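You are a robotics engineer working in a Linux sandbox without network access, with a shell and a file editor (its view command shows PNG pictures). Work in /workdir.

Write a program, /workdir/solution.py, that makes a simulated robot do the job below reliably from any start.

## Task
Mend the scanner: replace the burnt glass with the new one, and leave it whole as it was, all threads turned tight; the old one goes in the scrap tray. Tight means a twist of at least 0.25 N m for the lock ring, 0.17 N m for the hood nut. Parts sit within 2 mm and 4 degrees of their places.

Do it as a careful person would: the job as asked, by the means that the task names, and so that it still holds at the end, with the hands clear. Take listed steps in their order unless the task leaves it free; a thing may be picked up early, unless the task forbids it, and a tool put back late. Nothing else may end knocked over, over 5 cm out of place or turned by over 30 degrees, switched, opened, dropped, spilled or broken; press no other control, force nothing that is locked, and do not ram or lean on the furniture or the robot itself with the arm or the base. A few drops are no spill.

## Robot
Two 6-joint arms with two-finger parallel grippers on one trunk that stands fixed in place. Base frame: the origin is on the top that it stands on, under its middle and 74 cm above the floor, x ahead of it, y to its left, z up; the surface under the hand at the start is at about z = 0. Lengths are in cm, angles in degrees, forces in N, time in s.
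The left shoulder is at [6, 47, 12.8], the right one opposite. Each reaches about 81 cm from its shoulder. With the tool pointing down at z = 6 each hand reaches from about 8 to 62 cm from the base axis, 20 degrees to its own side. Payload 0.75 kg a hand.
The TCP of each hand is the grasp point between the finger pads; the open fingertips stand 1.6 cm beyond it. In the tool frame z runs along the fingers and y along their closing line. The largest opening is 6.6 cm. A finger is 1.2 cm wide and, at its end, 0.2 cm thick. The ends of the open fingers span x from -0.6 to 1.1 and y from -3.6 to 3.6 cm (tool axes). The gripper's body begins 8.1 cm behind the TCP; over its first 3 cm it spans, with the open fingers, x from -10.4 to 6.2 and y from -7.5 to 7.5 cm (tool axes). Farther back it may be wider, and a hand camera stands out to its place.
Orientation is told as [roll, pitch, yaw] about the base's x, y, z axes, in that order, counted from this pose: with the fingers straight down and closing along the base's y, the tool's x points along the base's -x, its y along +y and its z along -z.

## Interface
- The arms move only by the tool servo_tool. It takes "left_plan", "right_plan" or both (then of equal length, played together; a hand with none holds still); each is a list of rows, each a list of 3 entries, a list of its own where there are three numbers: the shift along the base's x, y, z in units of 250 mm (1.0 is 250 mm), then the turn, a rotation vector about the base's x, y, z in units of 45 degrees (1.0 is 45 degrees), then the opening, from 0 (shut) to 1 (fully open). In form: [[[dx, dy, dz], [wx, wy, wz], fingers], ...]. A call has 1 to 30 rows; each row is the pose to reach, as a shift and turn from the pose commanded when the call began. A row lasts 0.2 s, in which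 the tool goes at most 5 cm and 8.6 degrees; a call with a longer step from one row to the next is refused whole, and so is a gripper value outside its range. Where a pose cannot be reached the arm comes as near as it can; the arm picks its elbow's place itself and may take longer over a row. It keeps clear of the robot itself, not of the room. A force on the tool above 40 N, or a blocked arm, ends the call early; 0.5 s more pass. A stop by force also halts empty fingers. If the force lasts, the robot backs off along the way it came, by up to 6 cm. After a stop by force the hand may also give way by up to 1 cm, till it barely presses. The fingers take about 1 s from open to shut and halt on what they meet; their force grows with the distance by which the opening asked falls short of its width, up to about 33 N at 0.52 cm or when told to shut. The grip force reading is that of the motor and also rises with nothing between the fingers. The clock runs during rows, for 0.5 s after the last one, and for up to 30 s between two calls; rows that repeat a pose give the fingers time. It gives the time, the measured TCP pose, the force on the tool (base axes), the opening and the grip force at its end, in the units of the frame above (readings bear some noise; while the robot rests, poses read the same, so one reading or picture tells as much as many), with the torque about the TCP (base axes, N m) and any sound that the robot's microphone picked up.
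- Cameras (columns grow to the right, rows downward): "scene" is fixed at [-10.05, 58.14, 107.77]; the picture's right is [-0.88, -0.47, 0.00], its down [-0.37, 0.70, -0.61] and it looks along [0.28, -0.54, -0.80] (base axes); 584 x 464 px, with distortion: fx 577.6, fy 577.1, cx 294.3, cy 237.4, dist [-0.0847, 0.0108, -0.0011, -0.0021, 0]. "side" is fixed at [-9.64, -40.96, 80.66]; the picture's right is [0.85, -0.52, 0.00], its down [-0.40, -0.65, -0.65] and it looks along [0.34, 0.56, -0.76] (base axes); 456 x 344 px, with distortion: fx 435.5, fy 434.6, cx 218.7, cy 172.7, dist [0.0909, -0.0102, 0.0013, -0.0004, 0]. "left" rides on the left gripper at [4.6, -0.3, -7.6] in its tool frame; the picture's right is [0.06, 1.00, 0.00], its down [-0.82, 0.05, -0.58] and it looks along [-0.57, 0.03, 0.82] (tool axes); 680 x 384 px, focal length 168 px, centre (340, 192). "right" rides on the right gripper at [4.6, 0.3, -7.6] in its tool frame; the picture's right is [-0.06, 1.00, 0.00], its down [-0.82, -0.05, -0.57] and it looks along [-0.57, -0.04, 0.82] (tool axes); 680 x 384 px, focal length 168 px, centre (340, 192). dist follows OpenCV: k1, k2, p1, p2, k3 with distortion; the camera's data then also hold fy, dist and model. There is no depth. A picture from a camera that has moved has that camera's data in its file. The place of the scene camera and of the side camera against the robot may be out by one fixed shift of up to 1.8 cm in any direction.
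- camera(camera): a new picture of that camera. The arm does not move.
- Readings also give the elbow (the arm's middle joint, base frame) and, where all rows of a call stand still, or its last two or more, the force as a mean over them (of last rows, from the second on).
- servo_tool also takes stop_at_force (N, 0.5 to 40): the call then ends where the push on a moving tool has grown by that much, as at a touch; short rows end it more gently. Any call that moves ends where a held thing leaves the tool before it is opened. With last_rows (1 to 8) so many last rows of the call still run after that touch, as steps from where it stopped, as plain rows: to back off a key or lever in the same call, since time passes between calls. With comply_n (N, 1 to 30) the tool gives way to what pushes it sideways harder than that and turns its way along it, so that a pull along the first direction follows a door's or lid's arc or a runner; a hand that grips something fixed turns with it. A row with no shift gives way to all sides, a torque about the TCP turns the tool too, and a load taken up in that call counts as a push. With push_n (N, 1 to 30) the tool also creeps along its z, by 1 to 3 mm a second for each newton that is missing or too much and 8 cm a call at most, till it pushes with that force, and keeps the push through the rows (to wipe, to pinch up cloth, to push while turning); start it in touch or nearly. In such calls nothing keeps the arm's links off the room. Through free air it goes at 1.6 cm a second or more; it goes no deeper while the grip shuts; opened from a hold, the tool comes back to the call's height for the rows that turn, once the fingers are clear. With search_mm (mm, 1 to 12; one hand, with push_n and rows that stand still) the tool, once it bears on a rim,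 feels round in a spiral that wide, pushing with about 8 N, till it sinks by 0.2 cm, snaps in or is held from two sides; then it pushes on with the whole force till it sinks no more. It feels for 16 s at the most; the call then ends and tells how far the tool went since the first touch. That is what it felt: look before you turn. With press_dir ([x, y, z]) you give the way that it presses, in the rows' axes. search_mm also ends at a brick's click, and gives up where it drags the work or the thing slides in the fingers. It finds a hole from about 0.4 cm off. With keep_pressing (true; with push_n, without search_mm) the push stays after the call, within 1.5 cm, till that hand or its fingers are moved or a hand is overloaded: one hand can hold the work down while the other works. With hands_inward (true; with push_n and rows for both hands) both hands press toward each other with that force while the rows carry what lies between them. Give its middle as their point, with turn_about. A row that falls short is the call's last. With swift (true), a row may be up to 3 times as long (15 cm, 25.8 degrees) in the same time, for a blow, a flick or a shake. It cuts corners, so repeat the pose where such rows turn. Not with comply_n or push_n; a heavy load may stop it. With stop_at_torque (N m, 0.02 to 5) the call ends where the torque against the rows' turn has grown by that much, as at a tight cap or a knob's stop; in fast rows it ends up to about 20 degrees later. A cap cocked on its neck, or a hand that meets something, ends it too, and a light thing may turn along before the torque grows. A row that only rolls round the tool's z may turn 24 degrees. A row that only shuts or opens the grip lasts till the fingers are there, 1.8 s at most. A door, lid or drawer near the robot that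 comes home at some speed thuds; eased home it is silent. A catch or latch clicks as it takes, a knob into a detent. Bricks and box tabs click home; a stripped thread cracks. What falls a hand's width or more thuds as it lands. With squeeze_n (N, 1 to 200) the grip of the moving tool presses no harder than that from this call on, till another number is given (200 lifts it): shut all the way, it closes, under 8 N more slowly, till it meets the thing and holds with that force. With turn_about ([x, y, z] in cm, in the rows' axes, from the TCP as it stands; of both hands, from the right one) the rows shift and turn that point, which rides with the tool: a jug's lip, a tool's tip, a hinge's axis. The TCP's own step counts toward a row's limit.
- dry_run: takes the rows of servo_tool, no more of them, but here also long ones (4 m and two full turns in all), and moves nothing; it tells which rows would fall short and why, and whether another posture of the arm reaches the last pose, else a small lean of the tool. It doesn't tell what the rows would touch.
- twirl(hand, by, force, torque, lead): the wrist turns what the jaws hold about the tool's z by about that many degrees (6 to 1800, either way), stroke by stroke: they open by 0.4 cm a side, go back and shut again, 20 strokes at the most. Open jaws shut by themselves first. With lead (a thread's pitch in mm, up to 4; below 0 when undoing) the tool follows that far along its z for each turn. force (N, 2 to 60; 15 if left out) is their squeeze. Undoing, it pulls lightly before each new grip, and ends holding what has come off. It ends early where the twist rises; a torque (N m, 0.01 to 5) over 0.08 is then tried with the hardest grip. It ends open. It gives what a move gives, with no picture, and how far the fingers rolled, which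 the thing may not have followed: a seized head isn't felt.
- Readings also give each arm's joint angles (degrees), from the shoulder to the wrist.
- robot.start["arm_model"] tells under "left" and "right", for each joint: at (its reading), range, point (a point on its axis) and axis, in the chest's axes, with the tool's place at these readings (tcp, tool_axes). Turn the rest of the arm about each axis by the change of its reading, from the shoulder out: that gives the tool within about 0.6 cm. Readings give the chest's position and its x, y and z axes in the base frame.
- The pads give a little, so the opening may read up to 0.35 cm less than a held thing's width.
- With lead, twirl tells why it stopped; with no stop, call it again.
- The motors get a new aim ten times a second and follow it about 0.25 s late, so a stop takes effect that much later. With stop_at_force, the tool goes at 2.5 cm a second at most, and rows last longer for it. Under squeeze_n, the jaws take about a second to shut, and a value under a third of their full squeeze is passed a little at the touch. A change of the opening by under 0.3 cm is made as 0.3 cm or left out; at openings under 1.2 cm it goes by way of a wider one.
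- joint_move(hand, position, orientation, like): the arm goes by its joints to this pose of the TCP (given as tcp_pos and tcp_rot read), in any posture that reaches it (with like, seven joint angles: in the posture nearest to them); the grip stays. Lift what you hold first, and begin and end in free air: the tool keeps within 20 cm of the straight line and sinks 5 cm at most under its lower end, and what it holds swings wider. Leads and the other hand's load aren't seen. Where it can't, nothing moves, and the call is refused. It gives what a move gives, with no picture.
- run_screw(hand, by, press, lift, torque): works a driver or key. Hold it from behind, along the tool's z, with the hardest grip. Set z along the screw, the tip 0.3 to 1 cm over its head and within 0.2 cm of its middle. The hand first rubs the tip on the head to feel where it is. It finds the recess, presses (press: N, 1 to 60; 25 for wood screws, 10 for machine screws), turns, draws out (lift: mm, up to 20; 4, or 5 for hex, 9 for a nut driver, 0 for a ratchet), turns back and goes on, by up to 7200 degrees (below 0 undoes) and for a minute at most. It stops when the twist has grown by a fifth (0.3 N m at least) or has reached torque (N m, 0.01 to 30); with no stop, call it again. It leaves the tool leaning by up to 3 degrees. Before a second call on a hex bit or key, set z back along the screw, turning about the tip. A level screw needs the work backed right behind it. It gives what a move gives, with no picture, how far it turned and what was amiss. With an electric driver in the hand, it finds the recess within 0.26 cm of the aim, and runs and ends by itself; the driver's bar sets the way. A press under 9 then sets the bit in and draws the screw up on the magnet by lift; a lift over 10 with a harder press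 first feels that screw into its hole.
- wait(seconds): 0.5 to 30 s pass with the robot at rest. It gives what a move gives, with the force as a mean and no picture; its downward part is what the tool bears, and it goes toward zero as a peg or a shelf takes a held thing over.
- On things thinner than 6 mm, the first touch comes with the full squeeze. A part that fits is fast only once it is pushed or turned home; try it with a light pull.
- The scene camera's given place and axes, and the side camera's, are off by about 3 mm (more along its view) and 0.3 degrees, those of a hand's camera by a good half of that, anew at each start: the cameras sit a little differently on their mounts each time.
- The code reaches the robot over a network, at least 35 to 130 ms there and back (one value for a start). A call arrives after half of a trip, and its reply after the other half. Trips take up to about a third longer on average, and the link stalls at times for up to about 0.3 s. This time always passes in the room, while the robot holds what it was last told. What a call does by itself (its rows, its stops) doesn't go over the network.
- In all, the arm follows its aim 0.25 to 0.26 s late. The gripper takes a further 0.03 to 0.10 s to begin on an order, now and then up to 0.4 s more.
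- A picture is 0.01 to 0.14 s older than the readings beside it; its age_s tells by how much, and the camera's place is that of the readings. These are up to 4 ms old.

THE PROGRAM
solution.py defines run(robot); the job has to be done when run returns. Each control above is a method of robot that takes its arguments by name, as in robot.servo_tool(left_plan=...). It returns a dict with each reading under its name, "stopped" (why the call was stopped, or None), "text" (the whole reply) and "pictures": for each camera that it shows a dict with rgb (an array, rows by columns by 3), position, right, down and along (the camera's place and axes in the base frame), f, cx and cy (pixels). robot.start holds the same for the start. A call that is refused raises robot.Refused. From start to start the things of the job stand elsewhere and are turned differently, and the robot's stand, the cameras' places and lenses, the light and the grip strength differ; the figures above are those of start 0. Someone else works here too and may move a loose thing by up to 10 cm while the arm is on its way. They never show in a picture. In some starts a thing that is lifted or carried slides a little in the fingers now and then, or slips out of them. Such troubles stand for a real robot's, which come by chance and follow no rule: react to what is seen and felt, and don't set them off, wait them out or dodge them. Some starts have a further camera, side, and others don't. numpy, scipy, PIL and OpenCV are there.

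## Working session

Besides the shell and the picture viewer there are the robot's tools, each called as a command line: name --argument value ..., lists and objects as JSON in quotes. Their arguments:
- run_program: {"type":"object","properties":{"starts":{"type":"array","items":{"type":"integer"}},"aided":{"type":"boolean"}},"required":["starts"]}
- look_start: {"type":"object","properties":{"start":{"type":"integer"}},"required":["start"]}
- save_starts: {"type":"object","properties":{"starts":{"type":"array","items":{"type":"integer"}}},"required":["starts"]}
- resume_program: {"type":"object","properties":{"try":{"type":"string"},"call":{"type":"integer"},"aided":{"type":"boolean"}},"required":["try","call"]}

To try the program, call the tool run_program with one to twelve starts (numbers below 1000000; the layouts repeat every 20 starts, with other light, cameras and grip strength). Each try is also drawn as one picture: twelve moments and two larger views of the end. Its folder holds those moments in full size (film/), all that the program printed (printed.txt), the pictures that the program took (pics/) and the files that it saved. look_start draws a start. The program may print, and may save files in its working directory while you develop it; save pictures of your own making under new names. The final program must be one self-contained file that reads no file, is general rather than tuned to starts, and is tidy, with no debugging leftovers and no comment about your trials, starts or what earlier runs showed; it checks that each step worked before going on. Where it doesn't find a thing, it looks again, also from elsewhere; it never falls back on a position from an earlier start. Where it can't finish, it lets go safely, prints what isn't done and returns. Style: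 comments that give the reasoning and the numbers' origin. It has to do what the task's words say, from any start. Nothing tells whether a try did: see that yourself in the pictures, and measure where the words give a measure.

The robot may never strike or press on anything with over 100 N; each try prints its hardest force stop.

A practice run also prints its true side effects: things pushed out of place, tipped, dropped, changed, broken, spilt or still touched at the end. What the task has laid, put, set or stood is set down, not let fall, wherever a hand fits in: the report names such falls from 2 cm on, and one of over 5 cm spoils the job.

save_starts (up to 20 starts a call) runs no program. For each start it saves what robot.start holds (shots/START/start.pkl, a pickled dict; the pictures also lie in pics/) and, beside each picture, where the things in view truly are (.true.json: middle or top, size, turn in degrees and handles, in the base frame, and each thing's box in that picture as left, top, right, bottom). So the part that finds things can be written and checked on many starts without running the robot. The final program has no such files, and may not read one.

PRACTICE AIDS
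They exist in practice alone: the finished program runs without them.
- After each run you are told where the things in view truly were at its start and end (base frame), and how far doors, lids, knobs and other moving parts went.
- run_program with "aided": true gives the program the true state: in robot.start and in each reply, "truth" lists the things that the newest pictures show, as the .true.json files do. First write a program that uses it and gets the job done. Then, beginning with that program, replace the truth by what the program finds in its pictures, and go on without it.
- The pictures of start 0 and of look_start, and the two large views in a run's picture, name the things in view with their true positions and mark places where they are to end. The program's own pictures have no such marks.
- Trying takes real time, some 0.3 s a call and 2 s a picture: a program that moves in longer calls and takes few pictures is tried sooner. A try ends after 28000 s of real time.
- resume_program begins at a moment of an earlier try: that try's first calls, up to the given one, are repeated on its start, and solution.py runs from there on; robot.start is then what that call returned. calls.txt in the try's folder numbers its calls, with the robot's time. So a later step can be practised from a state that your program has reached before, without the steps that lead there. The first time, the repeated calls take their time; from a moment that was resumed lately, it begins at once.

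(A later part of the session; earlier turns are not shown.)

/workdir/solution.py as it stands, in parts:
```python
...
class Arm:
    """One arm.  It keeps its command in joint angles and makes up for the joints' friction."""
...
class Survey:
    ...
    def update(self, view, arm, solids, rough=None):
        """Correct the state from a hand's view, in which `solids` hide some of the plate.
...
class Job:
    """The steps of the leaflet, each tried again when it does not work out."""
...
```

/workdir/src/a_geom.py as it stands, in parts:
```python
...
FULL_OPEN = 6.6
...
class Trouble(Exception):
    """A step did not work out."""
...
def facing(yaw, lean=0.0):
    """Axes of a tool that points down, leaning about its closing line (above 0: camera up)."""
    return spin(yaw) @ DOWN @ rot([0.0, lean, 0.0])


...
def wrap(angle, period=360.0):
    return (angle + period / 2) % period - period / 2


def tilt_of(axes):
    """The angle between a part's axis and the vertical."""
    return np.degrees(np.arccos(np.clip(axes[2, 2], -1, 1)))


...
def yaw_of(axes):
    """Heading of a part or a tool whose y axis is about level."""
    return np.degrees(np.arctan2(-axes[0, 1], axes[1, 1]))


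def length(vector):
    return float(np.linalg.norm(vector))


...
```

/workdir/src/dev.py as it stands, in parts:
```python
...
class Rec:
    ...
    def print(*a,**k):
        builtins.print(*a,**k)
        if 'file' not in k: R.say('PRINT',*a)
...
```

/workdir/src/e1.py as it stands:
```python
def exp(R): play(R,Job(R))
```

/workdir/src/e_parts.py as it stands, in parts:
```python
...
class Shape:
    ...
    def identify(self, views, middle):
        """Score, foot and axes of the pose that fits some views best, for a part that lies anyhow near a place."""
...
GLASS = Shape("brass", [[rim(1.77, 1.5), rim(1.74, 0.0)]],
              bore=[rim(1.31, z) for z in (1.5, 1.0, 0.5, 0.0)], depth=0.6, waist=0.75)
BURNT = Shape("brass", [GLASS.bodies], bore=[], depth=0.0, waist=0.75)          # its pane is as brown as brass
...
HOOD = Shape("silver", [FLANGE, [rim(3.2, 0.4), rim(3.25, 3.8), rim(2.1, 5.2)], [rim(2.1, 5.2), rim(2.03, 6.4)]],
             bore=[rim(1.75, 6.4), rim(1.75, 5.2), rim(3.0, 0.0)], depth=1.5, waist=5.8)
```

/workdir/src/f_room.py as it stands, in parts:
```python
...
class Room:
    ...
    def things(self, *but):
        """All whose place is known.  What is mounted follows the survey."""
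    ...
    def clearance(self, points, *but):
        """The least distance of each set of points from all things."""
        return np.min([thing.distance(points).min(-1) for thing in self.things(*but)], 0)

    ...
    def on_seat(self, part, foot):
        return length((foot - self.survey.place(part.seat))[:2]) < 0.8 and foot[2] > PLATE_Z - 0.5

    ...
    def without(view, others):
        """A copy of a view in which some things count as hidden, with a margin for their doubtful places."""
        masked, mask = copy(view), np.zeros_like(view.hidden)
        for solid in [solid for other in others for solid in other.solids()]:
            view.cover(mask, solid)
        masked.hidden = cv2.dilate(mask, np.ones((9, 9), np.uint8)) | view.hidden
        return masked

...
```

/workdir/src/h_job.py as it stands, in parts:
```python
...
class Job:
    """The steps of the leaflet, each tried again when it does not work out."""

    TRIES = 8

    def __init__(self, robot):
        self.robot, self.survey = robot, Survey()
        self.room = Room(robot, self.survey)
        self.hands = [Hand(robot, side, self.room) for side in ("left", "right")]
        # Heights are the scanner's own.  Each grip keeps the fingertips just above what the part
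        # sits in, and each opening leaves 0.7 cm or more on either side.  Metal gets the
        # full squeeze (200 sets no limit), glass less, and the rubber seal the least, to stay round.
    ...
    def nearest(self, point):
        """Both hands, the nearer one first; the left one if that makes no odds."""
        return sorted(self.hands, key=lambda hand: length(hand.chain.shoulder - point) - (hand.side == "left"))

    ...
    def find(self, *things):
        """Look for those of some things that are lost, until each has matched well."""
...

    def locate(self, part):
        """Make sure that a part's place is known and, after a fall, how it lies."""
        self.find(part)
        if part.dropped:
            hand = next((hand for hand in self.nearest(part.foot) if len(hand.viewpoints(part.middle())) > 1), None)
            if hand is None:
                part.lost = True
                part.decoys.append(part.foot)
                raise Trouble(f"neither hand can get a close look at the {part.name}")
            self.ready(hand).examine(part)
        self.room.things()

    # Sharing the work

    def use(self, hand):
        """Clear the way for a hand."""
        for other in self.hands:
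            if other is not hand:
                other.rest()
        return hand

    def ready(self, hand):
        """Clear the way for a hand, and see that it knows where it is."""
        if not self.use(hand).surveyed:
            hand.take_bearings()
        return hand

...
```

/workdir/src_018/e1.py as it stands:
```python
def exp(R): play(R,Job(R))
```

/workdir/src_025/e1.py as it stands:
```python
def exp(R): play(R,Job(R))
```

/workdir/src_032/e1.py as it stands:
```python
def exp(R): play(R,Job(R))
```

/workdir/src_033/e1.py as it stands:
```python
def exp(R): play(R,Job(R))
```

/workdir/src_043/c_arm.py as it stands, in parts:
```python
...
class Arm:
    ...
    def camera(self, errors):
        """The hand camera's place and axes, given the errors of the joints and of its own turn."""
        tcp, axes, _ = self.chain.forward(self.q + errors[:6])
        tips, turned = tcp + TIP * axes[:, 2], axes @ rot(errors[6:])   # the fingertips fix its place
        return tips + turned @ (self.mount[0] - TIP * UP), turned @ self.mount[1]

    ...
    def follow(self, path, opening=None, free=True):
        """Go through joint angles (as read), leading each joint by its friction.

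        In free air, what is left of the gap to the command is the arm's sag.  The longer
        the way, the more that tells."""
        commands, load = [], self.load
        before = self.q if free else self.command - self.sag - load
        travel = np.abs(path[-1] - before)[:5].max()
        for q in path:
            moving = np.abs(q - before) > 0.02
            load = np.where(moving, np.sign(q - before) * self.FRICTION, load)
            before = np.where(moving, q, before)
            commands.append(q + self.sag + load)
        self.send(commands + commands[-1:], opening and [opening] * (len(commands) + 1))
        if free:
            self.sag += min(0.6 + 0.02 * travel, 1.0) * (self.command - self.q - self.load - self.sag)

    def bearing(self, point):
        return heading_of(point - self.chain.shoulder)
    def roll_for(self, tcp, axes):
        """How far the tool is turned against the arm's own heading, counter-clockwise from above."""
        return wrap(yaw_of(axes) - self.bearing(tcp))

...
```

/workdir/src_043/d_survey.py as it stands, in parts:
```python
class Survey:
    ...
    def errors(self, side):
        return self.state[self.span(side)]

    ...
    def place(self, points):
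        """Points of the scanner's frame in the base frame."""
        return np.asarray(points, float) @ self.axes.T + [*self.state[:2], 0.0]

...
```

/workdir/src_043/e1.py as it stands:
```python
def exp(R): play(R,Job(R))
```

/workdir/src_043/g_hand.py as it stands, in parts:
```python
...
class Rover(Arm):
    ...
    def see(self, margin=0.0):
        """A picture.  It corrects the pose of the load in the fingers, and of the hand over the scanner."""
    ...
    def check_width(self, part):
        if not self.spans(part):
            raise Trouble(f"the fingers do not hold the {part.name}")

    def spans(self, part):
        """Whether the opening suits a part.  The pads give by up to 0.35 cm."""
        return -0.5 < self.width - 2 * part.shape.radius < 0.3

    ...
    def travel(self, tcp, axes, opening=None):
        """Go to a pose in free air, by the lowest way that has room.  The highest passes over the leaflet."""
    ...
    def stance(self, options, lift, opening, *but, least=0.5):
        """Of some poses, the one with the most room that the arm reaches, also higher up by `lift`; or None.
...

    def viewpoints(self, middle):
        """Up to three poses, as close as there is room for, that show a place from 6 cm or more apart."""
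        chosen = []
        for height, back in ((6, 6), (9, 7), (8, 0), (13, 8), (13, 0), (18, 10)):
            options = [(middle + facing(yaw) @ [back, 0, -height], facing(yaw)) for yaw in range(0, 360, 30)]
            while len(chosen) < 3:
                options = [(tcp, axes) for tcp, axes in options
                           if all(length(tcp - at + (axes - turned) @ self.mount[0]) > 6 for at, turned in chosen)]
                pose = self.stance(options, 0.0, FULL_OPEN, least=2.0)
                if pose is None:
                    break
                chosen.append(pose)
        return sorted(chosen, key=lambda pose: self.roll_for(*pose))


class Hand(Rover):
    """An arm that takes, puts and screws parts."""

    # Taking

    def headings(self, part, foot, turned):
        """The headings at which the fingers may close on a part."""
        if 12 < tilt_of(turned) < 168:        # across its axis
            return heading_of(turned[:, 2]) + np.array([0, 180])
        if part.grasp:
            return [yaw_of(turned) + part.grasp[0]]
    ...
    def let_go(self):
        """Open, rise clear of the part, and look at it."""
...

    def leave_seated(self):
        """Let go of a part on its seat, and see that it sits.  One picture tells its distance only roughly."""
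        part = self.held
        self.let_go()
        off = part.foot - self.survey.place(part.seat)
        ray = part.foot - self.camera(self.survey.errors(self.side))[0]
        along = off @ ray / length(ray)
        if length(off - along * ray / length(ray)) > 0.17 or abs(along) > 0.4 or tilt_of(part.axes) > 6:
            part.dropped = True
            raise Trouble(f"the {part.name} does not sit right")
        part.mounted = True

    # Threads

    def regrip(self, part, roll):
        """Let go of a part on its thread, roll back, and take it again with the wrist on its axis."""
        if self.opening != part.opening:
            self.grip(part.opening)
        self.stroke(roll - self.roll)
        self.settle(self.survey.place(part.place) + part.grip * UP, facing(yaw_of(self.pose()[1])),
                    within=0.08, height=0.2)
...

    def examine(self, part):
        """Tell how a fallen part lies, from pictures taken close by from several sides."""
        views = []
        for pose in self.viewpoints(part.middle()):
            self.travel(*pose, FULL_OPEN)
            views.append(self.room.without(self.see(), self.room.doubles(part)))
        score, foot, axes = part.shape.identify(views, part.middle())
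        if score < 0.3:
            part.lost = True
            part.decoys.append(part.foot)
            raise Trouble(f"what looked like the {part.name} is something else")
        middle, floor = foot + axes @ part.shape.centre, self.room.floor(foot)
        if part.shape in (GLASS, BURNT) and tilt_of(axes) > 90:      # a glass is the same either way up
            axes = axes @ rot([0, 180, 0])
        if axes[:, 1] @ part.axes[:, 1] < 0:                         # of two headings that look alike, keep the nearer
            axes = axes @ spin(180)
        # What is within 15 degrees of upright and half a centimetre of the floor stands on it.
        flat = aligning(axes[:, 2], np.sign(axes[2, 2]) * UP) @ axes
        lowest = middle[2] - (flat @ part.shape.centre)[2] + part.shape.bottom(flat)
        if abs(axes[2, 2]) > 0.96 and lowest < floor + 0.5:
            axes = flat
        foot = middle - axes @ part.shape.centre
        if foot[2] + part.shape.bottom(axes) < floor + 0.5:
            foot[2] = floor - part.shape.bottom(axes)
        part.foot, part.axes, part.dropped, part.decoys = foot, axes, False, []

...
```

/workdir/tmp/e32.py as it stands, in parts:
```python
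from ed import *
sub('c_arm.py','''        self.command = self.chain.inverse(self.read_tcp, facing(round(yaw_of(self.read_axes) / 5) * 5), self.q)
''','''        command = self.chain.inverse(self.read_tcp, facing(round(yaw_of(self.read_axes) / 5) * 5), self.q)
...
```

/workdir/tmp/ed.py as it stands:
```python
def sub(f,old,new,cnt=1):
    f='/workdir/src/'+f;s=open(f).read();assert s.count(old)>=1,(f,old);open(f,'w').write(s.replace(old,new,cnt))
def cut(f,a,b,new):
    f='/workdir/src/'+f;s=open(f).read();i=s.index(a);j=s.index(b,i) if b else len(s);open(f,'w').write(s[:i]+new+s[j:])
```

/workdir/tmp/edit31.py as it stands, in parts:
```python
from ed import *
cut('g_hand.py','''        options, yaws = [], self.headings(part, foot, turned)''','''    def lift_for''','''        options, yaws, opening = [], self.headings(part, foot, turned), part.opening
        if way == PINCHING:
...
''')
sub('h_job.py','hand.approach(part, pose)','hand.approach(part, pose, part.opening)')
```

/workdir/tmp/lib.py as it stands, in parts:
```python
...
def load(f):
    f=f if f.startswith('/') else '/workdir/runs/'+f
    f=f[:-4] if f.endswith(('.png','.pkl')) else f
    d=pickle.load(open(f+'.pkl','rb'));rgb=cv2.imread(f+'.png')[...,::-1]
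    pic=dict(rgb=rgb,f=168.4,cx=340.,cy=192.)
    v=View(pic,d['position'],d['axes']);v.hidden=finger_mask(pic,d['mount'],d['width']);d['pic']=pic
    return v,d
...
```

```bash
cd /workdir/tmp; cat > p1.py <<'E'
from ed import *
cut('g_hand.py','    def viewpoints(self, middle):','\n\nclass Hand(Rover):','''    def viewpoints(self, part):
        """Up to four poses, as close as there is room for, that show a part from sides as far apart as can be."""
        def sees(tcp, axes):
            sight = middle + np.linspace(0.3, 0.9, 7)[:, None] * (tcp + axes @ self.mount[0] - middle)
            return self.room.clearance(sight, part) > 0

        middle, chosen = part.middle(), []
        for apart, (height, back) in product((80, 25), ((6, 6), (9, 7), (8, 0), (13, 8), (13, 0), (18, 10))):
            options = [(middle + facing(yaw) @ [back, 0, -height], facing(yaw)) for yaw in range(0, 360, 30)]
            while len(chosen) < 4:
                options = [(tcp, axes) for tcp, axes in options if sees(tcp, axes)
                           and all(abs(wrap(yaw_of(axes) - yaw_of(other))) > apart for _, other in chosen)]
                pose = self.stance(options, 0.0, FULL_OPEN, least=2.0)
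                if pose is None:
                    break
                chosen.append(pose)
        return sorted(chosen, key=lambda pose: self.roll_for(*pose))
''')
cut('g_hand.py','    def examine(self, part):','        if part.shape in (GLASS, BURNT) and','''    def examine(self, part):
        """Tell how a fallen part lies, from pictures taken close by from several sides.

        The right pose scores over 0.6.  A poorer fit leaves the part in doubt."""
        views, doubles = [], [other for other in self.room.doubles(part) if other is not self.room.body]
        for pose in self.viewpoints(part):
            self.travel(*pose, FULL_OPEN)
            views.append(self.room.without(self.see(), doubles))
        score, foot, axes = part.shape.identify(views, part.middle()) if views else (0.0, None, None)
        if score < 0.3:
            part.lost = part.dropped = True
            part.decoys.append(part.foot)
            raise Trouble(f"what looked like the {part.name} is something else")
        middle = foot + axes @ part.shape.centre
        floor = self.room.floor(middle)
''')
sub('g_hand.py','''        if abs(axes[2, 2]) > 0.96 and lowest < floor + 0.5:
''','''        if abs(axes[2, 2]) > 0.96 and lowest < floor + 0.5 and not self.room.on_seat(part, foot):
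''')
sub('g_hand.py','''        # What is within 15 degrees of upright and half a centimetre of the floor stands on it.
''','''        # Off its seat, what is within 15 degrees of upright and half a centimetre of the floor stands on that.
''')
sub('g_hand.py','part.foot, part.axes, part.dropped, part.decoys = foot, axes, False, []','part.foot, part.axes, part.dropped, part.decoys = foot, axes, score < 0.55, []')
cut('g_hand.py','    def leave_seated(self):','    # Threads','''    def leave_seated(self):
        """Let go of a part on its seat, and see that it sits.

        One picture tells its distance only roughly; in doubt, it is looked at from all sides.
        Caught on a rim or a stud, it would lean by 5 degrees or more, or stand half a centimetre high."""
        part = self.held
        self.let_go()
        off = part.foot - self.survey.place(part.seat)
        ray = part.foot - self.camera(self.survey.errors(self.side))[0]
        along = off @ ray / length(ray)
        if length(off - along * ray / length(ray)) > 0.17 or abs(along) > 0.4 or tilt_of(part.axes) > 6:
            part.dropped = True
            self.examine(part)
            turned = part.shape is HOOD and abs(wrap(yaw_of(part.axes) - self.survey.state[2], 180)) > 5
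            if part.dropped or turned or length(part.foot - self.survey.place(part.seat)) > 0.35 \\
                    or tilt_of(part.axes) > 3.5:
                raise Trouble(f"the {part.name} does not sit right")
        part.mounted = True

''')
sub('g_hand.py','''        if not self.spans(part):
            raise Trouble(f"the fingers do not hold the {part.name}")
''','''        if not self.spans(part):
            part.dropped = not part.mounted
            raise Trouble(f"the fingers do not hold the {part.name}")
''')
cut('h_job.py','    def locate(self, part):','    # Sharing the work','''    def locate(self, part):
        """Make sure that a part's place is known and, after a fall, how it lies.  A doubtful look is repeated once."""
        self.find(part)
        for _ in range(2):
            if part.dropped:
                hand = next((hand for hand in self.nearest(part.foot) if len(hand.viewpoints(part)) > 1), None)
                if hand is None:
                    part.lost = True
                    part.decoys.append(part.foot)
                    raise Trouble(f"neither hand can get a close look at the {part.name}")
                self.ready(hand).examine(part)
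        part.dropped = False
        self.room.things()

''')
sub('h_job.py','TRIES = 8','TRIES = 12')
sub('c_arm.py','''        if free:
            self.sag +=''','''        if free:
            if length(self.force) > 25:       # friction alone shows as 15 N or so
                raise Trouble(f"the {self.side} hand has met something")
            self.sag +=''')
E
python3 p1.py; cd ..; ./final.sh; grep -n "dropped" src/g_hand.py
```

```text
  2149  14143 112429 solution.py
80:            part.dropped = not part.mounted
325:            part.lost = part.dropped = True
344:                part.mounted, part.lost, part.dropped = False, True, True
431:        part.dropped = tilt_of(turned) > 15   # laid on its side, it may roll
432:        if not part.dropped:
435:        if not part.dropped:
558:            part.dropped = True
561:            if part.dropped or turned or length(part.foot - self.survey.place(part.seat)) > 0.35 \
653:            part.lost = part.dropped = True
670:        part.foot, part.axes, part.dropped, part.decoys = foot, axes, score < 0.55, []
677:            part.dropped = True
696:            part.lost = part.dropped = True
```

```bash
cd /workdir/tmp; (timeout 560 python3 mock.py 0 3 8 11 13 16 > m1.txt 2>&1 &); cat > vp.py <<'E'
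from lib import *
import solution as S,time
T=pickle.load(open('T.pkl','rb'))
C=pickle.load(open('ID.pkl','rb'))
class Rob:
    class Refused(Exception): pass
    def __init__(s,k): s.start=pickle.load(open(f'../shots/{k}/start.pkl','rb'))
    def dry_run(s,**k): return {"text":""}
S.Arm.unlock_elbow=lambda a:None
for k,c in enumerate(C):
    if not c['ck'] or k%2 and c['shape']!='HOOD': continue
    J=S.Job(Rob(int(c['run'].split('start')[1])%20));J.survey.state=c['ck']['state']
    for t,s in zip((J.room.scanner,J.room.tray,J.room.leaflet,*J.room.parts),c['ck']['things']): t.__dict__.update(s)
    p=min([p for p in J.room.parts if p.name==c['name']],key=lambda p:S.length(p.foot-c['mid']));p.mounted=False;p.axes=np.eye(3);p.foot=c['mid']-p.shape.centre
    for h in J.hands: h.mount=(np.array([4.6,0,-7.6]),np.eye(3))
    t=time.time();h=J.nearest(p.foot)[0];V=h.viewpoints(p)
    print(k,c['run'],c['shape'],c['mid'],h.side,[(round(S.yaw_of(a)),round(t_[2]-c['mid'][2])) for t_,a in V],round(time.time()-t,1),flush=True)
E
python3 vp.py
```

```text
21 025_start13 HOOD [ 8.1 19.9  3.2] left [(180, 6), (-90, 6), (-60, 6), (0, 6)] 0.1
22 025_start13 HOOD [12.8 12.1  3.2] left [(180, 9), (-90, 6), (0, 6), (90, 6)] 0.1
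23 025_start15 HOOD [35.4 17.3  3.2] left [(-150, 6), (-60, 6), (30, 6), (120, 6)] 0.0
24 025_start3 HOOD [24.5 10.   9.4] left [(-150, 6), (-90, 6), (-60, 6), (30, 6)] 0.1
26 025_start3 NUT [ 8.6 18.3  1.2] left [(180, 6), (-90, 6), (-60, 6), (0, 6)] 0.2
27 025_start8 HOOD [18.6 24.4  3.2] left [(-150, 6), (-90, 6), (-60, 6), (30, 6)] 0.1
28 025_start8 NUT [14.3 17.7  1.4] left [(120, 9), (-150, 6), (-60, 6), (30, 6)] 0.1
30 027_start3 SEAL [ 3.5 26.7  0.5] left [(150, 6), (-120, 6), (-30, 6), (60, 6)] 0.1
32 027_start61 NUT [ -3.3 -33.1   1. ] right [(30, 6), (120, 8), (-150, 6), (-120, 6)] 0.2
34 027_start67 HOOD [29.6  4.9  9.4] left [(-150, 6), (-90, 6), (-60, 6), (30, 6)] 0.1
36 027_start8 NUT [19.6 20.1  1.4] left [(-150, 6), (-90, 6), (-60, 6), (30, 6)] 0.1
38 027_start8 NUT [18.  21.8  1.2] left [(-150, 6), (-90, 6), (-60, 6), (30, 6)] 0.1
40 030_start76 NUT [ 7.  26.   1.4] left [(180, 6), (-90, 6), (-60, 6), (0, 6)] 0.2
42 030_start77 SEAL [24.6  9.9  8.8] left [(-150, 6), (-90, 6), (-60, 6), (30, 6)] 0.1
44 030_start79 NUT [ 20.2 -23.4   1.2] right [(-30, 6), (30, 6), (60, 6), (150, 6)] 0.1
46 032_start80 HOOD [ 6.8 18.4  3.2] left [(180, 6), (-90, 6), (-60, 6), (0, 6)] 0.2
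47 032_start83 HOOD [10.9 30.5  3.2] left [(-150, 6), (0, 6), (30, 6), (90, 6)] 0.2
48 032_start84 SEAL [24.  27.4  0.5] left [(-150, 6), (-60, 6), (30, 8), (120, 6)] 0.1
49 032_start84 HOOD [16.1 19.   3.2] left [(-150, 6), (-90, 6), (-60, 6), (30, 6)] 0.2
54 041_start103 NUT [34.2 27.9  1.2] left [(-120, 6), (-60, 6), (-30, 6), (60, 6)] 0.1
56 041_start96 NUT [ 7.4 20.3  1.4] left [(180, 9), (-90, 6), (-60, 6), (0, 6)] 0.1
58 041_start97 SEAL [8.  2.4 0.5] left [(150, 6), (-150, 6), (-120, 6), (30, 13)] 0.2
60 041_start98 NUT [27.4 13.7  1.4] left [(-150, 6), (-60, 6), (-30, 6), (30, 9)] 0.1
62 041_start98 NUT [26.9 16.5  1.4] left [(-150, 6), (-60, 6), (-30, 6), (30, 9)] 0.1
64 042_start125 HOOD [ 4.3 28.6  3.2] left [(180, 6), (-30, 6), (0, 6), (60, 6)] 0.2
66 043_start108 SEAL [19.6 -0.2  9. ] left [(120, 6), (-150, 6), (-60, 6), (30, 6)] 0.1
67 043_start128 HOOD [8.4 5.4 3.3] left [(150, 9), (-90, 6), (-60, 6), (0, 8)] 0.2
68 043_start128 SEAL [19.6 -0.1  8.8] left [(120, 6), (-150, 6), (-60, 6), (30, 6)] 0.1
69 043_start128 HOOD [8.4 5.4 3.3] left [(150, 9), (-90, 6), (-60, 6), (0, 8)] 0.2
70 043_start128 HOOD [7.7 4.4 3.3] left [(120, 9), (-120, 9), (-90, 6), (30, 8)] 0.2
71 043_start128 HOOD [7.7 4.4 3.3] left [(120, 9), (-120, 9), (-90, 6), (30, 8)] 0.2
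72 043_start128 HOOD [7.7 4.4 3.3] left [(120, 9), (-120, 9), (-90, 6), (30, 8)] 0.2
73 043_start128 HOOD [7.7 4.4 3.3] left [(120, 9), (-120, 9), (-90, 6), (30, 8)] 0.2
74 043_start131 HOOD [12.3 10.1 10.7] left [(180, 6), (-90, 6), (-60, 6), (0, 6)] 0.1
75 043_start131 HOOD [12.3 10.1 10.7] left [(180, 6), (-90, 6), (-60, 6), (0, 6)] 0.1
76 043_start131 BURNT [ 8.3 -5.4  0.8] right [(-30, 8), (90, 6), (120, 6), (180, 6)] 0.2
77 043_start131 HOOD [14.6  9.9  9.4] left [(180, 6), (-90, 6), (0, 6), (90, 8)] 0.1
78 043_start134 NUT [ 35.5 -13.    1.4] right [(-30, 9), (30, 6), (60, 6), (150, 6)] 0.1
80 043_start134 NUT [ 28.4 -18.7   1.2] right [(-30, 6), (30, 6), (60, 6), (150, 6)] 0.1
82 043_start134 NUT [19.3  1.7  1.2] left [(180, 6), (-90, 6), (-60, 6), (30, 6)] 0.1
84 043_start135 RING [16.1 16.8  1.3] left [(-150, 6), (-90, 6), (-60, 6), (30, 6)] 0.1
```

```bash
cd /workdir; sleep 20; cat tmp/m1.txt; ./build.sh e1.py; cp -r src src_044
```

```text
(no output)
```

run_program --starts '[128,131,136,137,138,139,140,141,142,143,144,145]' --aided true

```text
start 128: the program ran to its end; ended at 1061 s after 618 calls; force stops 0; side effects: none; picture: runs/044_start128/film.png
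truly, at the start (base frame, cm): new glass middle [21.2, 16.2, 0.8], turned 74.0 degrees; seal ring middle [19.5, 0.0, 8.8], turned -90.0 degrees; air hood middle [19.5, 0.0, 9.4], turned -90.0 degrees; lock ring middle [19.5, 0.0, 8.3], turned -90.0 degrees; hood nut middle [19.5, 7.0, 8.0], turned -90.0 degrees; hood nut middle [19.5, -7.0, 8.0], turned -90.0 degrees; burnt glass middle [19.5, 0.0, 8.0], turned -90.0 degrees; scrap tray top [19.9, -31.1, 0.4], turned -78.0 degrees; leaflet middle [45.0, 1.1, 13.3], turned -81.0 degrees; scrap tray middle [19.9, -31.1, 1.3], turned -78.0 degrees
truly, at the end (base frame, cm): new glass middle [19.5, 0.0, 8.0], turned 134.0 degrees; seal ring middle [19.6, 0.1, 8.8], turned -61.0 degrees; air hood middle [19.5, 0.1, 9.4], turned -90.0 degrees; lock ring middle [19.5, 0.0, 8.3], turned -35.0 degrees; hood nut middle [19.5, 7.0, 8.0], turned -153.0 degrees; hood nut middle [19.5, -7.0, 8.0], turned -26.0 degrees; burnt glass middle [19.8, -31.0, 1.2], turned -90.0 degrees; scrap tray top [19.9, -31.0, 0.4], turned -78.0 degrees; scrap tray middle [19.9, -31.0, 1.3], turned -78.0 degrees

start 131: the program ran to its end; ended at 1126 s after 647 calls; force stops 0; side effects: none; picture: runs/044_start131/film.png
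truly, at the start (base frame, cm): new glass middle [14.8, 26.6, 0.8], turned -142.0 degrees; air hood middle [14.5, 10.0, 9.4], turned -90.0 degrees; lock ring middle [14.5, 10.0, 8.3], turned -90.0 degrees; hood nut middle [14.5, 17.0, 8.0], turned -90.0 degrees; hood nut middle [14.5, 3.0, 8.0], turned -90.0 degrees; burnt glass middle [14.5, 10.0, 8.0], turned -90.0 degrees; scrap tray top [29.9, -21.3, 0.4], turned -110.0 degrees; leaflet middle [38.7, 15.7, 13.3], turned -101.0 degrees; scrap tray middle [29.9, -21.3, 1.3], turned -110.0 degrees
truly, at the end (base frame, cm): new glass middle [14.5, 10.0, 8.0], turned -67.0 degrees; air hood middle [14.5, 10.1, 9.4], turned -90.0 degrees; lock ring middle [14.5, 10.0, 8.3], turned -33.0 degrees; hood nut middle [14.5, 17.0, 8.0], turned 125.0 degrees; hood nut middle [14.5, 3.0, 8.0], turned -178.0 degrees; burnt glass middle [30.1, -21.2, 1.2], turned -149.0 degrees; scrap tray top [29.9, -21.2, 0.4], turned -109.0 degrees; leaflet middle [38.7, 15.7, 13.3], turned -101.0 degrees; scrap tray middle [29.9, -21.2, 1.3], turned -109.0 degrees

start 136: the program ran to its end; ended at 997 s after 615 calls; force stops 0; side effects: none; picture: runs/044_start136/film.png
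truly, at the start (base frame, cm): new glass middle [4.0, 12.8, 0.8], turned -156.0 degrees; seal ring middle [19.5, 10.0, 8.8], turned -90.0 degrees; air hood middle [19.5, 10.0, 9.4], turned -90.0 degrees; lock ring middle [19.5, 10.0, 8.3], turned -90.0 degrees; hood nut middle [19.5, 17.0, 8.0], turned -90.0 degrees; hood nut middle [19.5, 3.0, 8.0], turned -90.0 degrees; burnt glass middle [19.5, 10.0, 8.0], turned -90.0 degrees; scrap tray top [17.1, -11.9, 0.4], turned -58.0 degrees; leaflet middle [43.7, 20.5, 13.3], turned -73.0 degrees
truly, at the end (base frame, cm): new glass middle [19.5, 10.0, 8.0], turned -141.0 degrees; air hood middle [19.6, 10.1, 9.4], turned -90.0 degrees; lock ring middle [19.5, 10.0, 8.3], turned -50.0 degrees; hood nut middle [19.5, 17.0, 8.0], turned -32.0 degrees; hood nut middle [19.5, 3.0, 8.0], turned 4.0 degrees; burnt glass middle [17.2, -11.8, 1.2], turned -105.0 degrees; scrap tray top [17.1, -11.8, 0.4], turned -58.0 degrees; leaflet middle [43.7, 20.5, 13.3], turned -73.0 degrees

start 137: the program ran to its end; ended at 1034 s after 608 calls; force stops 0; side effects: none; picture: runs/044_start137/film.png
truly, at the start (base frame, cm): new glass middle [11.1, 15.4, 0.8], turned -43.0 degrees; seal ring middle [24.5, 10.0, 8.8], turned -90.0 degrees; air hood middle [24.5, 10.0, 9.4], turned -90.0 degrees; lock ring middle [24.5, 10.0, 8.3], turned -90.0 degrees; hood nut middle [24.5, 17.0, 8.0], turned -90.0 degrees; hood nut middle [24.5, 3.0, 8.0], turned -90.0 degrees; burnt glass middle [24.5, 10.0, 8.0], turned -90.0 degrees; scrap tray top [19.9, -22.5, 0.4], turned -70.0 degrees; leaflet middle [52.5, 17.5, 13.3], turned -84.0 degrees; scrap tray middle [19.9, -22.5, 1.3], turned -70.0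 degrees
truly, at the end (base frame, cm): new glass middle [24.6, 10.0, 8.0], turned 1.0 degrees; seal ring middle [24.6, 10.1, 8.8], turned 179.0 degrees; air hood middle [24.6, 10.1, 9.4], turned -90.0 degrees; lock ring middle [24.5, 10.0, 8.3], turned -46.0 degrees; hood nut middle [24.5, 17.0, 8.0], turned -45.0 degrees; hood nut middle [24.5, 3.0, 8.0], turned -91.0 degrees; burnt glass middle [19.9, -22.4, 1.2], turned -148.0 degrees; scrap tray top [20.0, -22.5, 0.4], turned -70.0 degrees; leaflet middle [52.5, 17.5, 13.3], turned -84.0 degrees; scrap tray middle [20.0, -22.5, 1.3], turned -70.0 degrees

start 138: the program ran to its end; ended at 1048 s after 616 calls; force stops 0; side effects: none; picture: runs/044_start138/film.png
truly, at the start (base frame, cm): new glass middle [21.2, 30.0, 0.8], turned 28.0 degrees; seal ring middle [29.5, 0.0, 8.8], turned -90.0 degrees; air hood middle [29.5, 0.0, 9.4], turned -90.0 degrees; lock ring middle [29.5, 0.0, 8.3], turned -90.0 degrees; hood nut middle [29.5, 7.0, 8.0], turned -90.0 degrees; hood nut middle [29.5, -7.0, 8.0], turned -90.0 degrees; burnt glass middle [29.5, 0.0, 8.0], turned -90.0 degrees; scrap tray top [28.7, -33.8, 0.4], turned -117.0 degrees; leaflet middle [47.1, 4.0, 13.3], turned -81.0 degrees; scrap tray middle [28.7, -33.8, 1.3], turned -117.0 degrees
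truly, at the end (base frame, cm): new glass middle [29.6, 0.0, 8.0], turned 38.0 degrees; seal ring middle [29.6, 0.0, 8.8], turned -77.0 degrees; air hood middle [29.5, 0.1, 9.4], turned -90.0 degrees; lock ring middle [29.5, 0.0, 8.3], turned -61.0 degrees; hood nut middle [29.5, 7.0, 8.0], turned -87.0 degrees; hood nut middle [29.5, -7.0, 8.0], turned -7.0 degrees; burnt glass middle [28.6, -33.6, 1.2], turned -105.0 degrees; scrap tray top [28.7, -33.8, 0.4], turned -117.0 degrees; scrap tray middle [28.7, -33.8, 1.3], turned -117.0 degrees
Setback: the new glass stands elsewhere than expected
Setback: the new glass stands elsewhere than expected

start 139: the program ran to its end; ended at 1338 s after 867 calls; force stops 0; side effects: none; picture: runs/044_start139/film.png
truly, at the start (base frame, cm): new glass middle [9.5, 19.6, 0.8], turned 42.0 degrees; seal ring middle [14.5, 5.0, 8.8], turned -90.0 degrees; air hood middle [14.5, 5.0, 9.4], turned -90.0 degrees; lock ring middle [14.5, 5.0, 8.3], turned -90.0 degrees; hood nut middle [14.5, 12.0, 8.0], turned -90.0 degrees; hood nut middle [14.5, -2.0, 8.0], turned -90.0 degrees; burnt glass middle [14.5, 5.0, 8.0], turned -90.0 degrees; scrap tray top [14.1, -21.4, 0.4], turned -95.0 degrees; leaflet middle [39.4, 7.0, 13.3], turned -91.0 degrees; scrap tray middle [14.1, -21.4, 1.3], turned -95.0 degrees
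truly, at the end (base frame, cm): new glass middle [14.5, 5.0, 8.0], turned 26.0 degrees; air hood middle [14.5, 5.1, 9.4], turned -90.0 degrees; lock ring middle [14.5, 5.0, 8.3], turned -98.0 degrees; hood nut middle [14.5, 12.0, 8.0], turned -46.0 degrees; hood nut middle [14.5, -2.0, 8.0], turned 120.0 degrees; burnt glass middle [14.0, -21.4, 1.2], turned -57.0 degrees; scrap tray top [14.1, -21.4, 0.4], turned -95.0 degrees; scrap tray middle [14.1, -21.4, 1.3], turned -95.0 degrees; leaflet middle [39.4, 7.0, 13.3], turned -91.0 degrees
Setback: stopped in row 8 (right hand): the held thing left the tool; the commanded pose is now the measured one
Setback: stopped in row 7 (left hand): the held thing left the tool; the commanded pose is now the measured one
Setback: the hood nut cannot be taken as it lies

start 140: the program ran to its end; ended at 1039 s after 587 calls; force stops 0; side effects: none; picture: runs/044_start140/film.png
truly, at the start (base frame, cm): new glass middle [37.8, 1.2, 0.8], turned -105.0 degrees; seal ring middle [24.5, 5.0, 8.8], turned -90.0 degrees; air hood middle [24.5, 5.0, 9.4], turned -90.0 degrees; lock ring middle [24.5, 5.0, 8.3], turned -90.0 degrees; hood nut middle [24.5, 12.0, 8.0], turned -90.0 degrees; hood nut middle [24.5, -2.0, 8.0], turned -90.0 degrees; burnt glass middle [24.5, 5.0, 8.0], turned -90.0 degrees; scrap tray top [23.7, -16.5, 0.4], turned -131.0 degrees; scrap tray middle [23.7, -16.5, 1.3], turned -131.0 degrees; leaflet middle [54.2, -3.1, 13.3], turned -93.0 degrees
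truly, at the end (base frame, cm): new glass middle [24.5, 5.0, 8.0], turned -108.0 degrees; seal ring middle [24.5, 5.0, 8.8], turned -61.0 degrees; air hood middle [24.6, 5.0, 9.4], turned -90.0 degrees; lock ring middle [24.5, 5.0, 8.3], turned 12.0 degrees; hood nut middle [24.5, 12.0, 8.0], turned 137.0 degrees; hood nut middle [24.5, -2.0, 8.0], turned 174.0 degrees; burnt glass middle [23.7, -16.9, 1.2], turned -75.0 degrees; scrap tray top [23.7, -16.5, 0.4], turned -131.0 degrees; scrap tray middle [23.7, -16.5, 1.3], turned -131.0 degrees
Setback: stopped in row 6 (left hand): the held thing left the tool; the commanded pose is now the measured one

start 141: the program ran to its end; ended at 990 s after 574 calls; force stops 0; side effects: none; picture: runs/044_start141/film.png
truly, at the start (base frame, cm): new glass middle [18.7, 15.1, 0.8], turned -151.0 degrees; seal ring middle [19.5, -5.0, 8.8], turned -90.0 degrees; air hood middle [19.5, -5.0, 9.4], turned -90.0 degrees; lock ring middle [19.5, -5.0, 8.3], turned -90.0 degrees; hood nut middle [19.5, 2.0, 8.0], turned -90.0 degrees; hood nut middle [19.5, -12.0, 8.0], turned -90.0 degrees; burnt glass middle [19.5, -5.0, 8.0], turned -90.0 degrees; scrap tray top [37.2, -36.4, 0.4], turned -76.0 degrees; leaflet middle [43.5, 3.4, 13.3], turned -103.0 degrees; scrap tray middle [37.2, -36.4, 1.3], turned -76.0 degrees
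truly, at the end (base frame, cm): new glass middle [19.5, -5.0, 8.0], turned -123.0 degrees; seal ring middle [19.5, -5.0, 8.8], turned -106.0 degrees; air hood middle [19.5, -5.1, 9.4], turned -89.0 degrees; lock ring middle [19.5, -5.0, 8.3], turned 59.0 degrees; hood nut middle [19.5, 2.0, 8.0], turned 146.0 degrees; hood nut middle [19.5, -12.0, 8.0], turned 158.0 degrees; burnt glass middle [37.5, -36.5, 1.2], turned -120.0 degrees; scrap tray top [37.2, -36.4, 0.4], turned -76.0 degrees; scrap tray middle [37.2, -36.4, 1.3], turned -76.0 degrees

start 142: the program ran to its end; ended at 1008 s after 622 calls; force stops 0; side effects: none; picture: runs/044_start142/film.png
truly, at the start (base frame, cm): new glass middle [17.2, 23.1, 0.8], turned 24.0 degrees; air hood middle [14.5, 5.0, 9.4], turned -90.0 degrees; lock ring middle [14.5, 5.0, 8.3], turned -90.0 degrees; hood nut middle [14.5, 12.0, 8.0], turned -90.0 degrees; hood nut middle [14.5, -2.0, 8.0], turned -90.0 degrees; burnt glass middle [14.5, 5.0, 8.0], turned -90.0 degrees; scrap tray top [13.8, -20.8, 0.4], turned -100.0 degrees; leaflet middle [37.5, 8.1, 13.3], turned -108.0 degrees; scrap tray middle [13.8, -20.8, 1.3], turned -100.0 degrees
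truly, at the end (base frame, cm): new glass middle [14.5, 5.1, 8.0], turned 98.0 degrees; air hood middle [14.5, 5.1, 9.4], turned -90.0 degrees; lock ring middle [14.5, 5.0, 8.3], turned -69.0 degrees; hood nut middle [14.5, 12.0, 8.0], turned 175.0 degrees; hood nut middle [14.5, -2.0, 8.0], turned -166.0 degrees; burnt glass middle [13.8, -20.9, 1.2], turned -59.0 degrees; scrap tray top [13.8, -20.8, 0.4], turned -100.0 degrees; leaflet middle [37.5, 8.1, 13.3], turned -108.0 degrees; scrap tray middle [13.8, -20.8, 1.3], turned -100.0 degrees

start 143: the program ran to its end; ended at 1071 s after 659 calls; force stops 0; side effects: none; picture: runs/044_start143/film.png
truly, at the start (base frame, cm): new glass middle [18.3, 28.1, 0.8], turned 143.0 degrees; seal ring middle [24.5, 10.0, 8.8], turned -90.0 degrees; air hood middle [24.5, 10.0, 9.4], turned -90.0 degrees; lock ring middle [24.5, 10.0, 8.3], turned -90.0 degrees; hood nut middle [24.5, 17.0, 8.0], turned -90.0 degrees; hood nut middle [24.5, 3.0, 8.0], turned -90.0 degrees; burnt glass middle [24.5, 10.0, 8.0], turned -90.0 degrees; scrap tray top [24.1, -22.2, 0.4], turned -67.0 degrees; leaflet middle [50.9, 16.4, 13.3], turned -96.0 degrees; scrap tray middle [24.1, -22.2, 1.3], turned -67.0 degrees
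truly, at the end (base frame, cm): new glass middle [24.5, 10.1, 8.0], turned 156.0 degrees; seal ring middle [24.5, 10.1, 8.8], turned 89.0 degrees; air hood middle [24.6, 10.1, 9.4], turned -90.0 degrees; lock ring middle [24.5, 10.0, 8.3], turned -94.0 degrees; hood nut middle [24.5, 17.0, 8.0], turned -53.0 degrees; hood nut middle [24.5, 3.0, 8.0], turned 120.0 degrees; burnt glass middle [24.4, -22.2, 1.2], turned -165.0 degrees; scrap tray top [24.1, -22.2, 0.4], turned -67.0 degrees; scrap tray middle [24.1, -22.2, 1.3], turned -67.0 degrees; leaflet middle [50.9, 16.4, 13.3], turned -96.0 degrees

start 144: the program ran to its end; ended at 1265 s after 758 calls; force stops 0; side effects: none; picture: runs/044_start144/film.png
truly, at the start (base frame, cm): new glass middle [31.6, 24.2, 0.8], turned -156.0 degrees; seal ring middle [24.5, 0.0, 8.8], turned -90.0 degrees; air hood middle [24.5, 0.0, 9.4], turned -90.0 degrees; lock ring middle [24.5, 0.0, 8.3], turned -90.0 degrees; hood nut middle [24.5, 7.0, 8.0], turned -90.0 degrees; hood nut middle [24.5, -7.0, 8.0], turned -90.0 degrees; burnt glass middle [24.5, 0.0, 8.0], turned -90.0 degrees; scrap tray top [44.7, -24.7, 0.4], turned -120.0 degrees; leaflet middle [49.4, 9.5, 13.3], turned -100.0 degrees; scrap tray middle [44.7, -24.7, 1.3], turned -120.0 degrees
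truly, at the end (base frame, cm): new glass middle [24.5, 0.1, 8.0], turned -158.0 degrees; seal ring middle [24.4, 0.1, 8.8], turned 136.0 degrees; air hood middle [24.5, 0.0, 9.4], turned -90.0 degrees; lock ring middle [24.5, 0.0, 8.3], turned -47.0 degrees; hood nut middle [24.5, 7.0, 8.0], turned -33.0 degrees; hood nut middle [24.5, -7.0, 8.0], turned -12.0 degrees; burnt glass middle [44.6, -24.7, 1.2], turned -105.0 degrees; scrap tray top [44.7, -24.7, 0.4], turned -120.0 degrees; scrap tray middle [44.7, -24.7, 1.3], turned -120.0 degrees; leaflet middle [49.4, 9.5, 13.3], turned -100.0 degrees
Setback: stopped in row 10 (left hand): the held thing left the tool; the commanded pose is now the measured one
Setback: neither hand can get a close look at the hood
Setback: neither hand can get a close look at the hood
Setback: stopped in row 7 (left hand): the held thing left the tool; the commanded pose is now the measured one
Setback: stopped in row 6 (left hand): the held thing left the tool; the commanded pose is now the measured one

start 145: the program ran to its end; ended at 1033 s after 614 calls; force stops 0; side effects: none; picture: runs/044_start145/film.png
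truly, at the start (base frame, cm): new glass middle [11.0, 13.7, 0.8], turned -162.0 degrees; seal ring middle [14.5, 0.0, 8.8], turned -90.0 degrees; air hood middle [14.5, 0.0, 9.4], turned -90.0 degrees; lock ring middle [14.5, 0.0, 8.3], turned -90.0 degrees; hood nut middle [14.5, 7.0, 8.0], turned -90.0 degrees; hood nut middle [14.5, -7.0, 8.0], turned -90.0 degrees; burnt glass middle [14.5, 0.0, 8.0], turned -90.0 degrees; scrap tray top [35.0, -25.0, 0.4], turned -86.0 degrees; leaflet middle [38.9, 16.8, 13.3], turned -101.0 degrees; scrap tray middle [35.0, -25.0, 1.3], turned -86.0 degrees
truly, at the end (base frame, cm): new glass middle [14.5, 0.0, 8.0], turned -131.0 degrees; seal ring middle [14.5, 0.0, 8.8], turned -129.0 degrees; air hood middle [14.6, 0.1, 9.4], turned -90.0 degrees; lock ring middle [14.5, 0.0, 8.3], turned -26.0 degrees; hood nut middle [14.5, 7.0, 8.0], turned -15.0 degrees; hood nut middle [14.5, -7.0, 8.0], turned -45.0 degrees; burnt glass middle [35.3, -25.0, 1.2], turned -92.0 degrees; scrap tray top [35.1, -24.9, 0.4], turned -86.0 degrees; leaflet middle [38.9, 16.8, 13.3], turned -101.0 degrees; scrap tray middle [35.1, -24.9, 1.3], turned -86.0 degrees
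```

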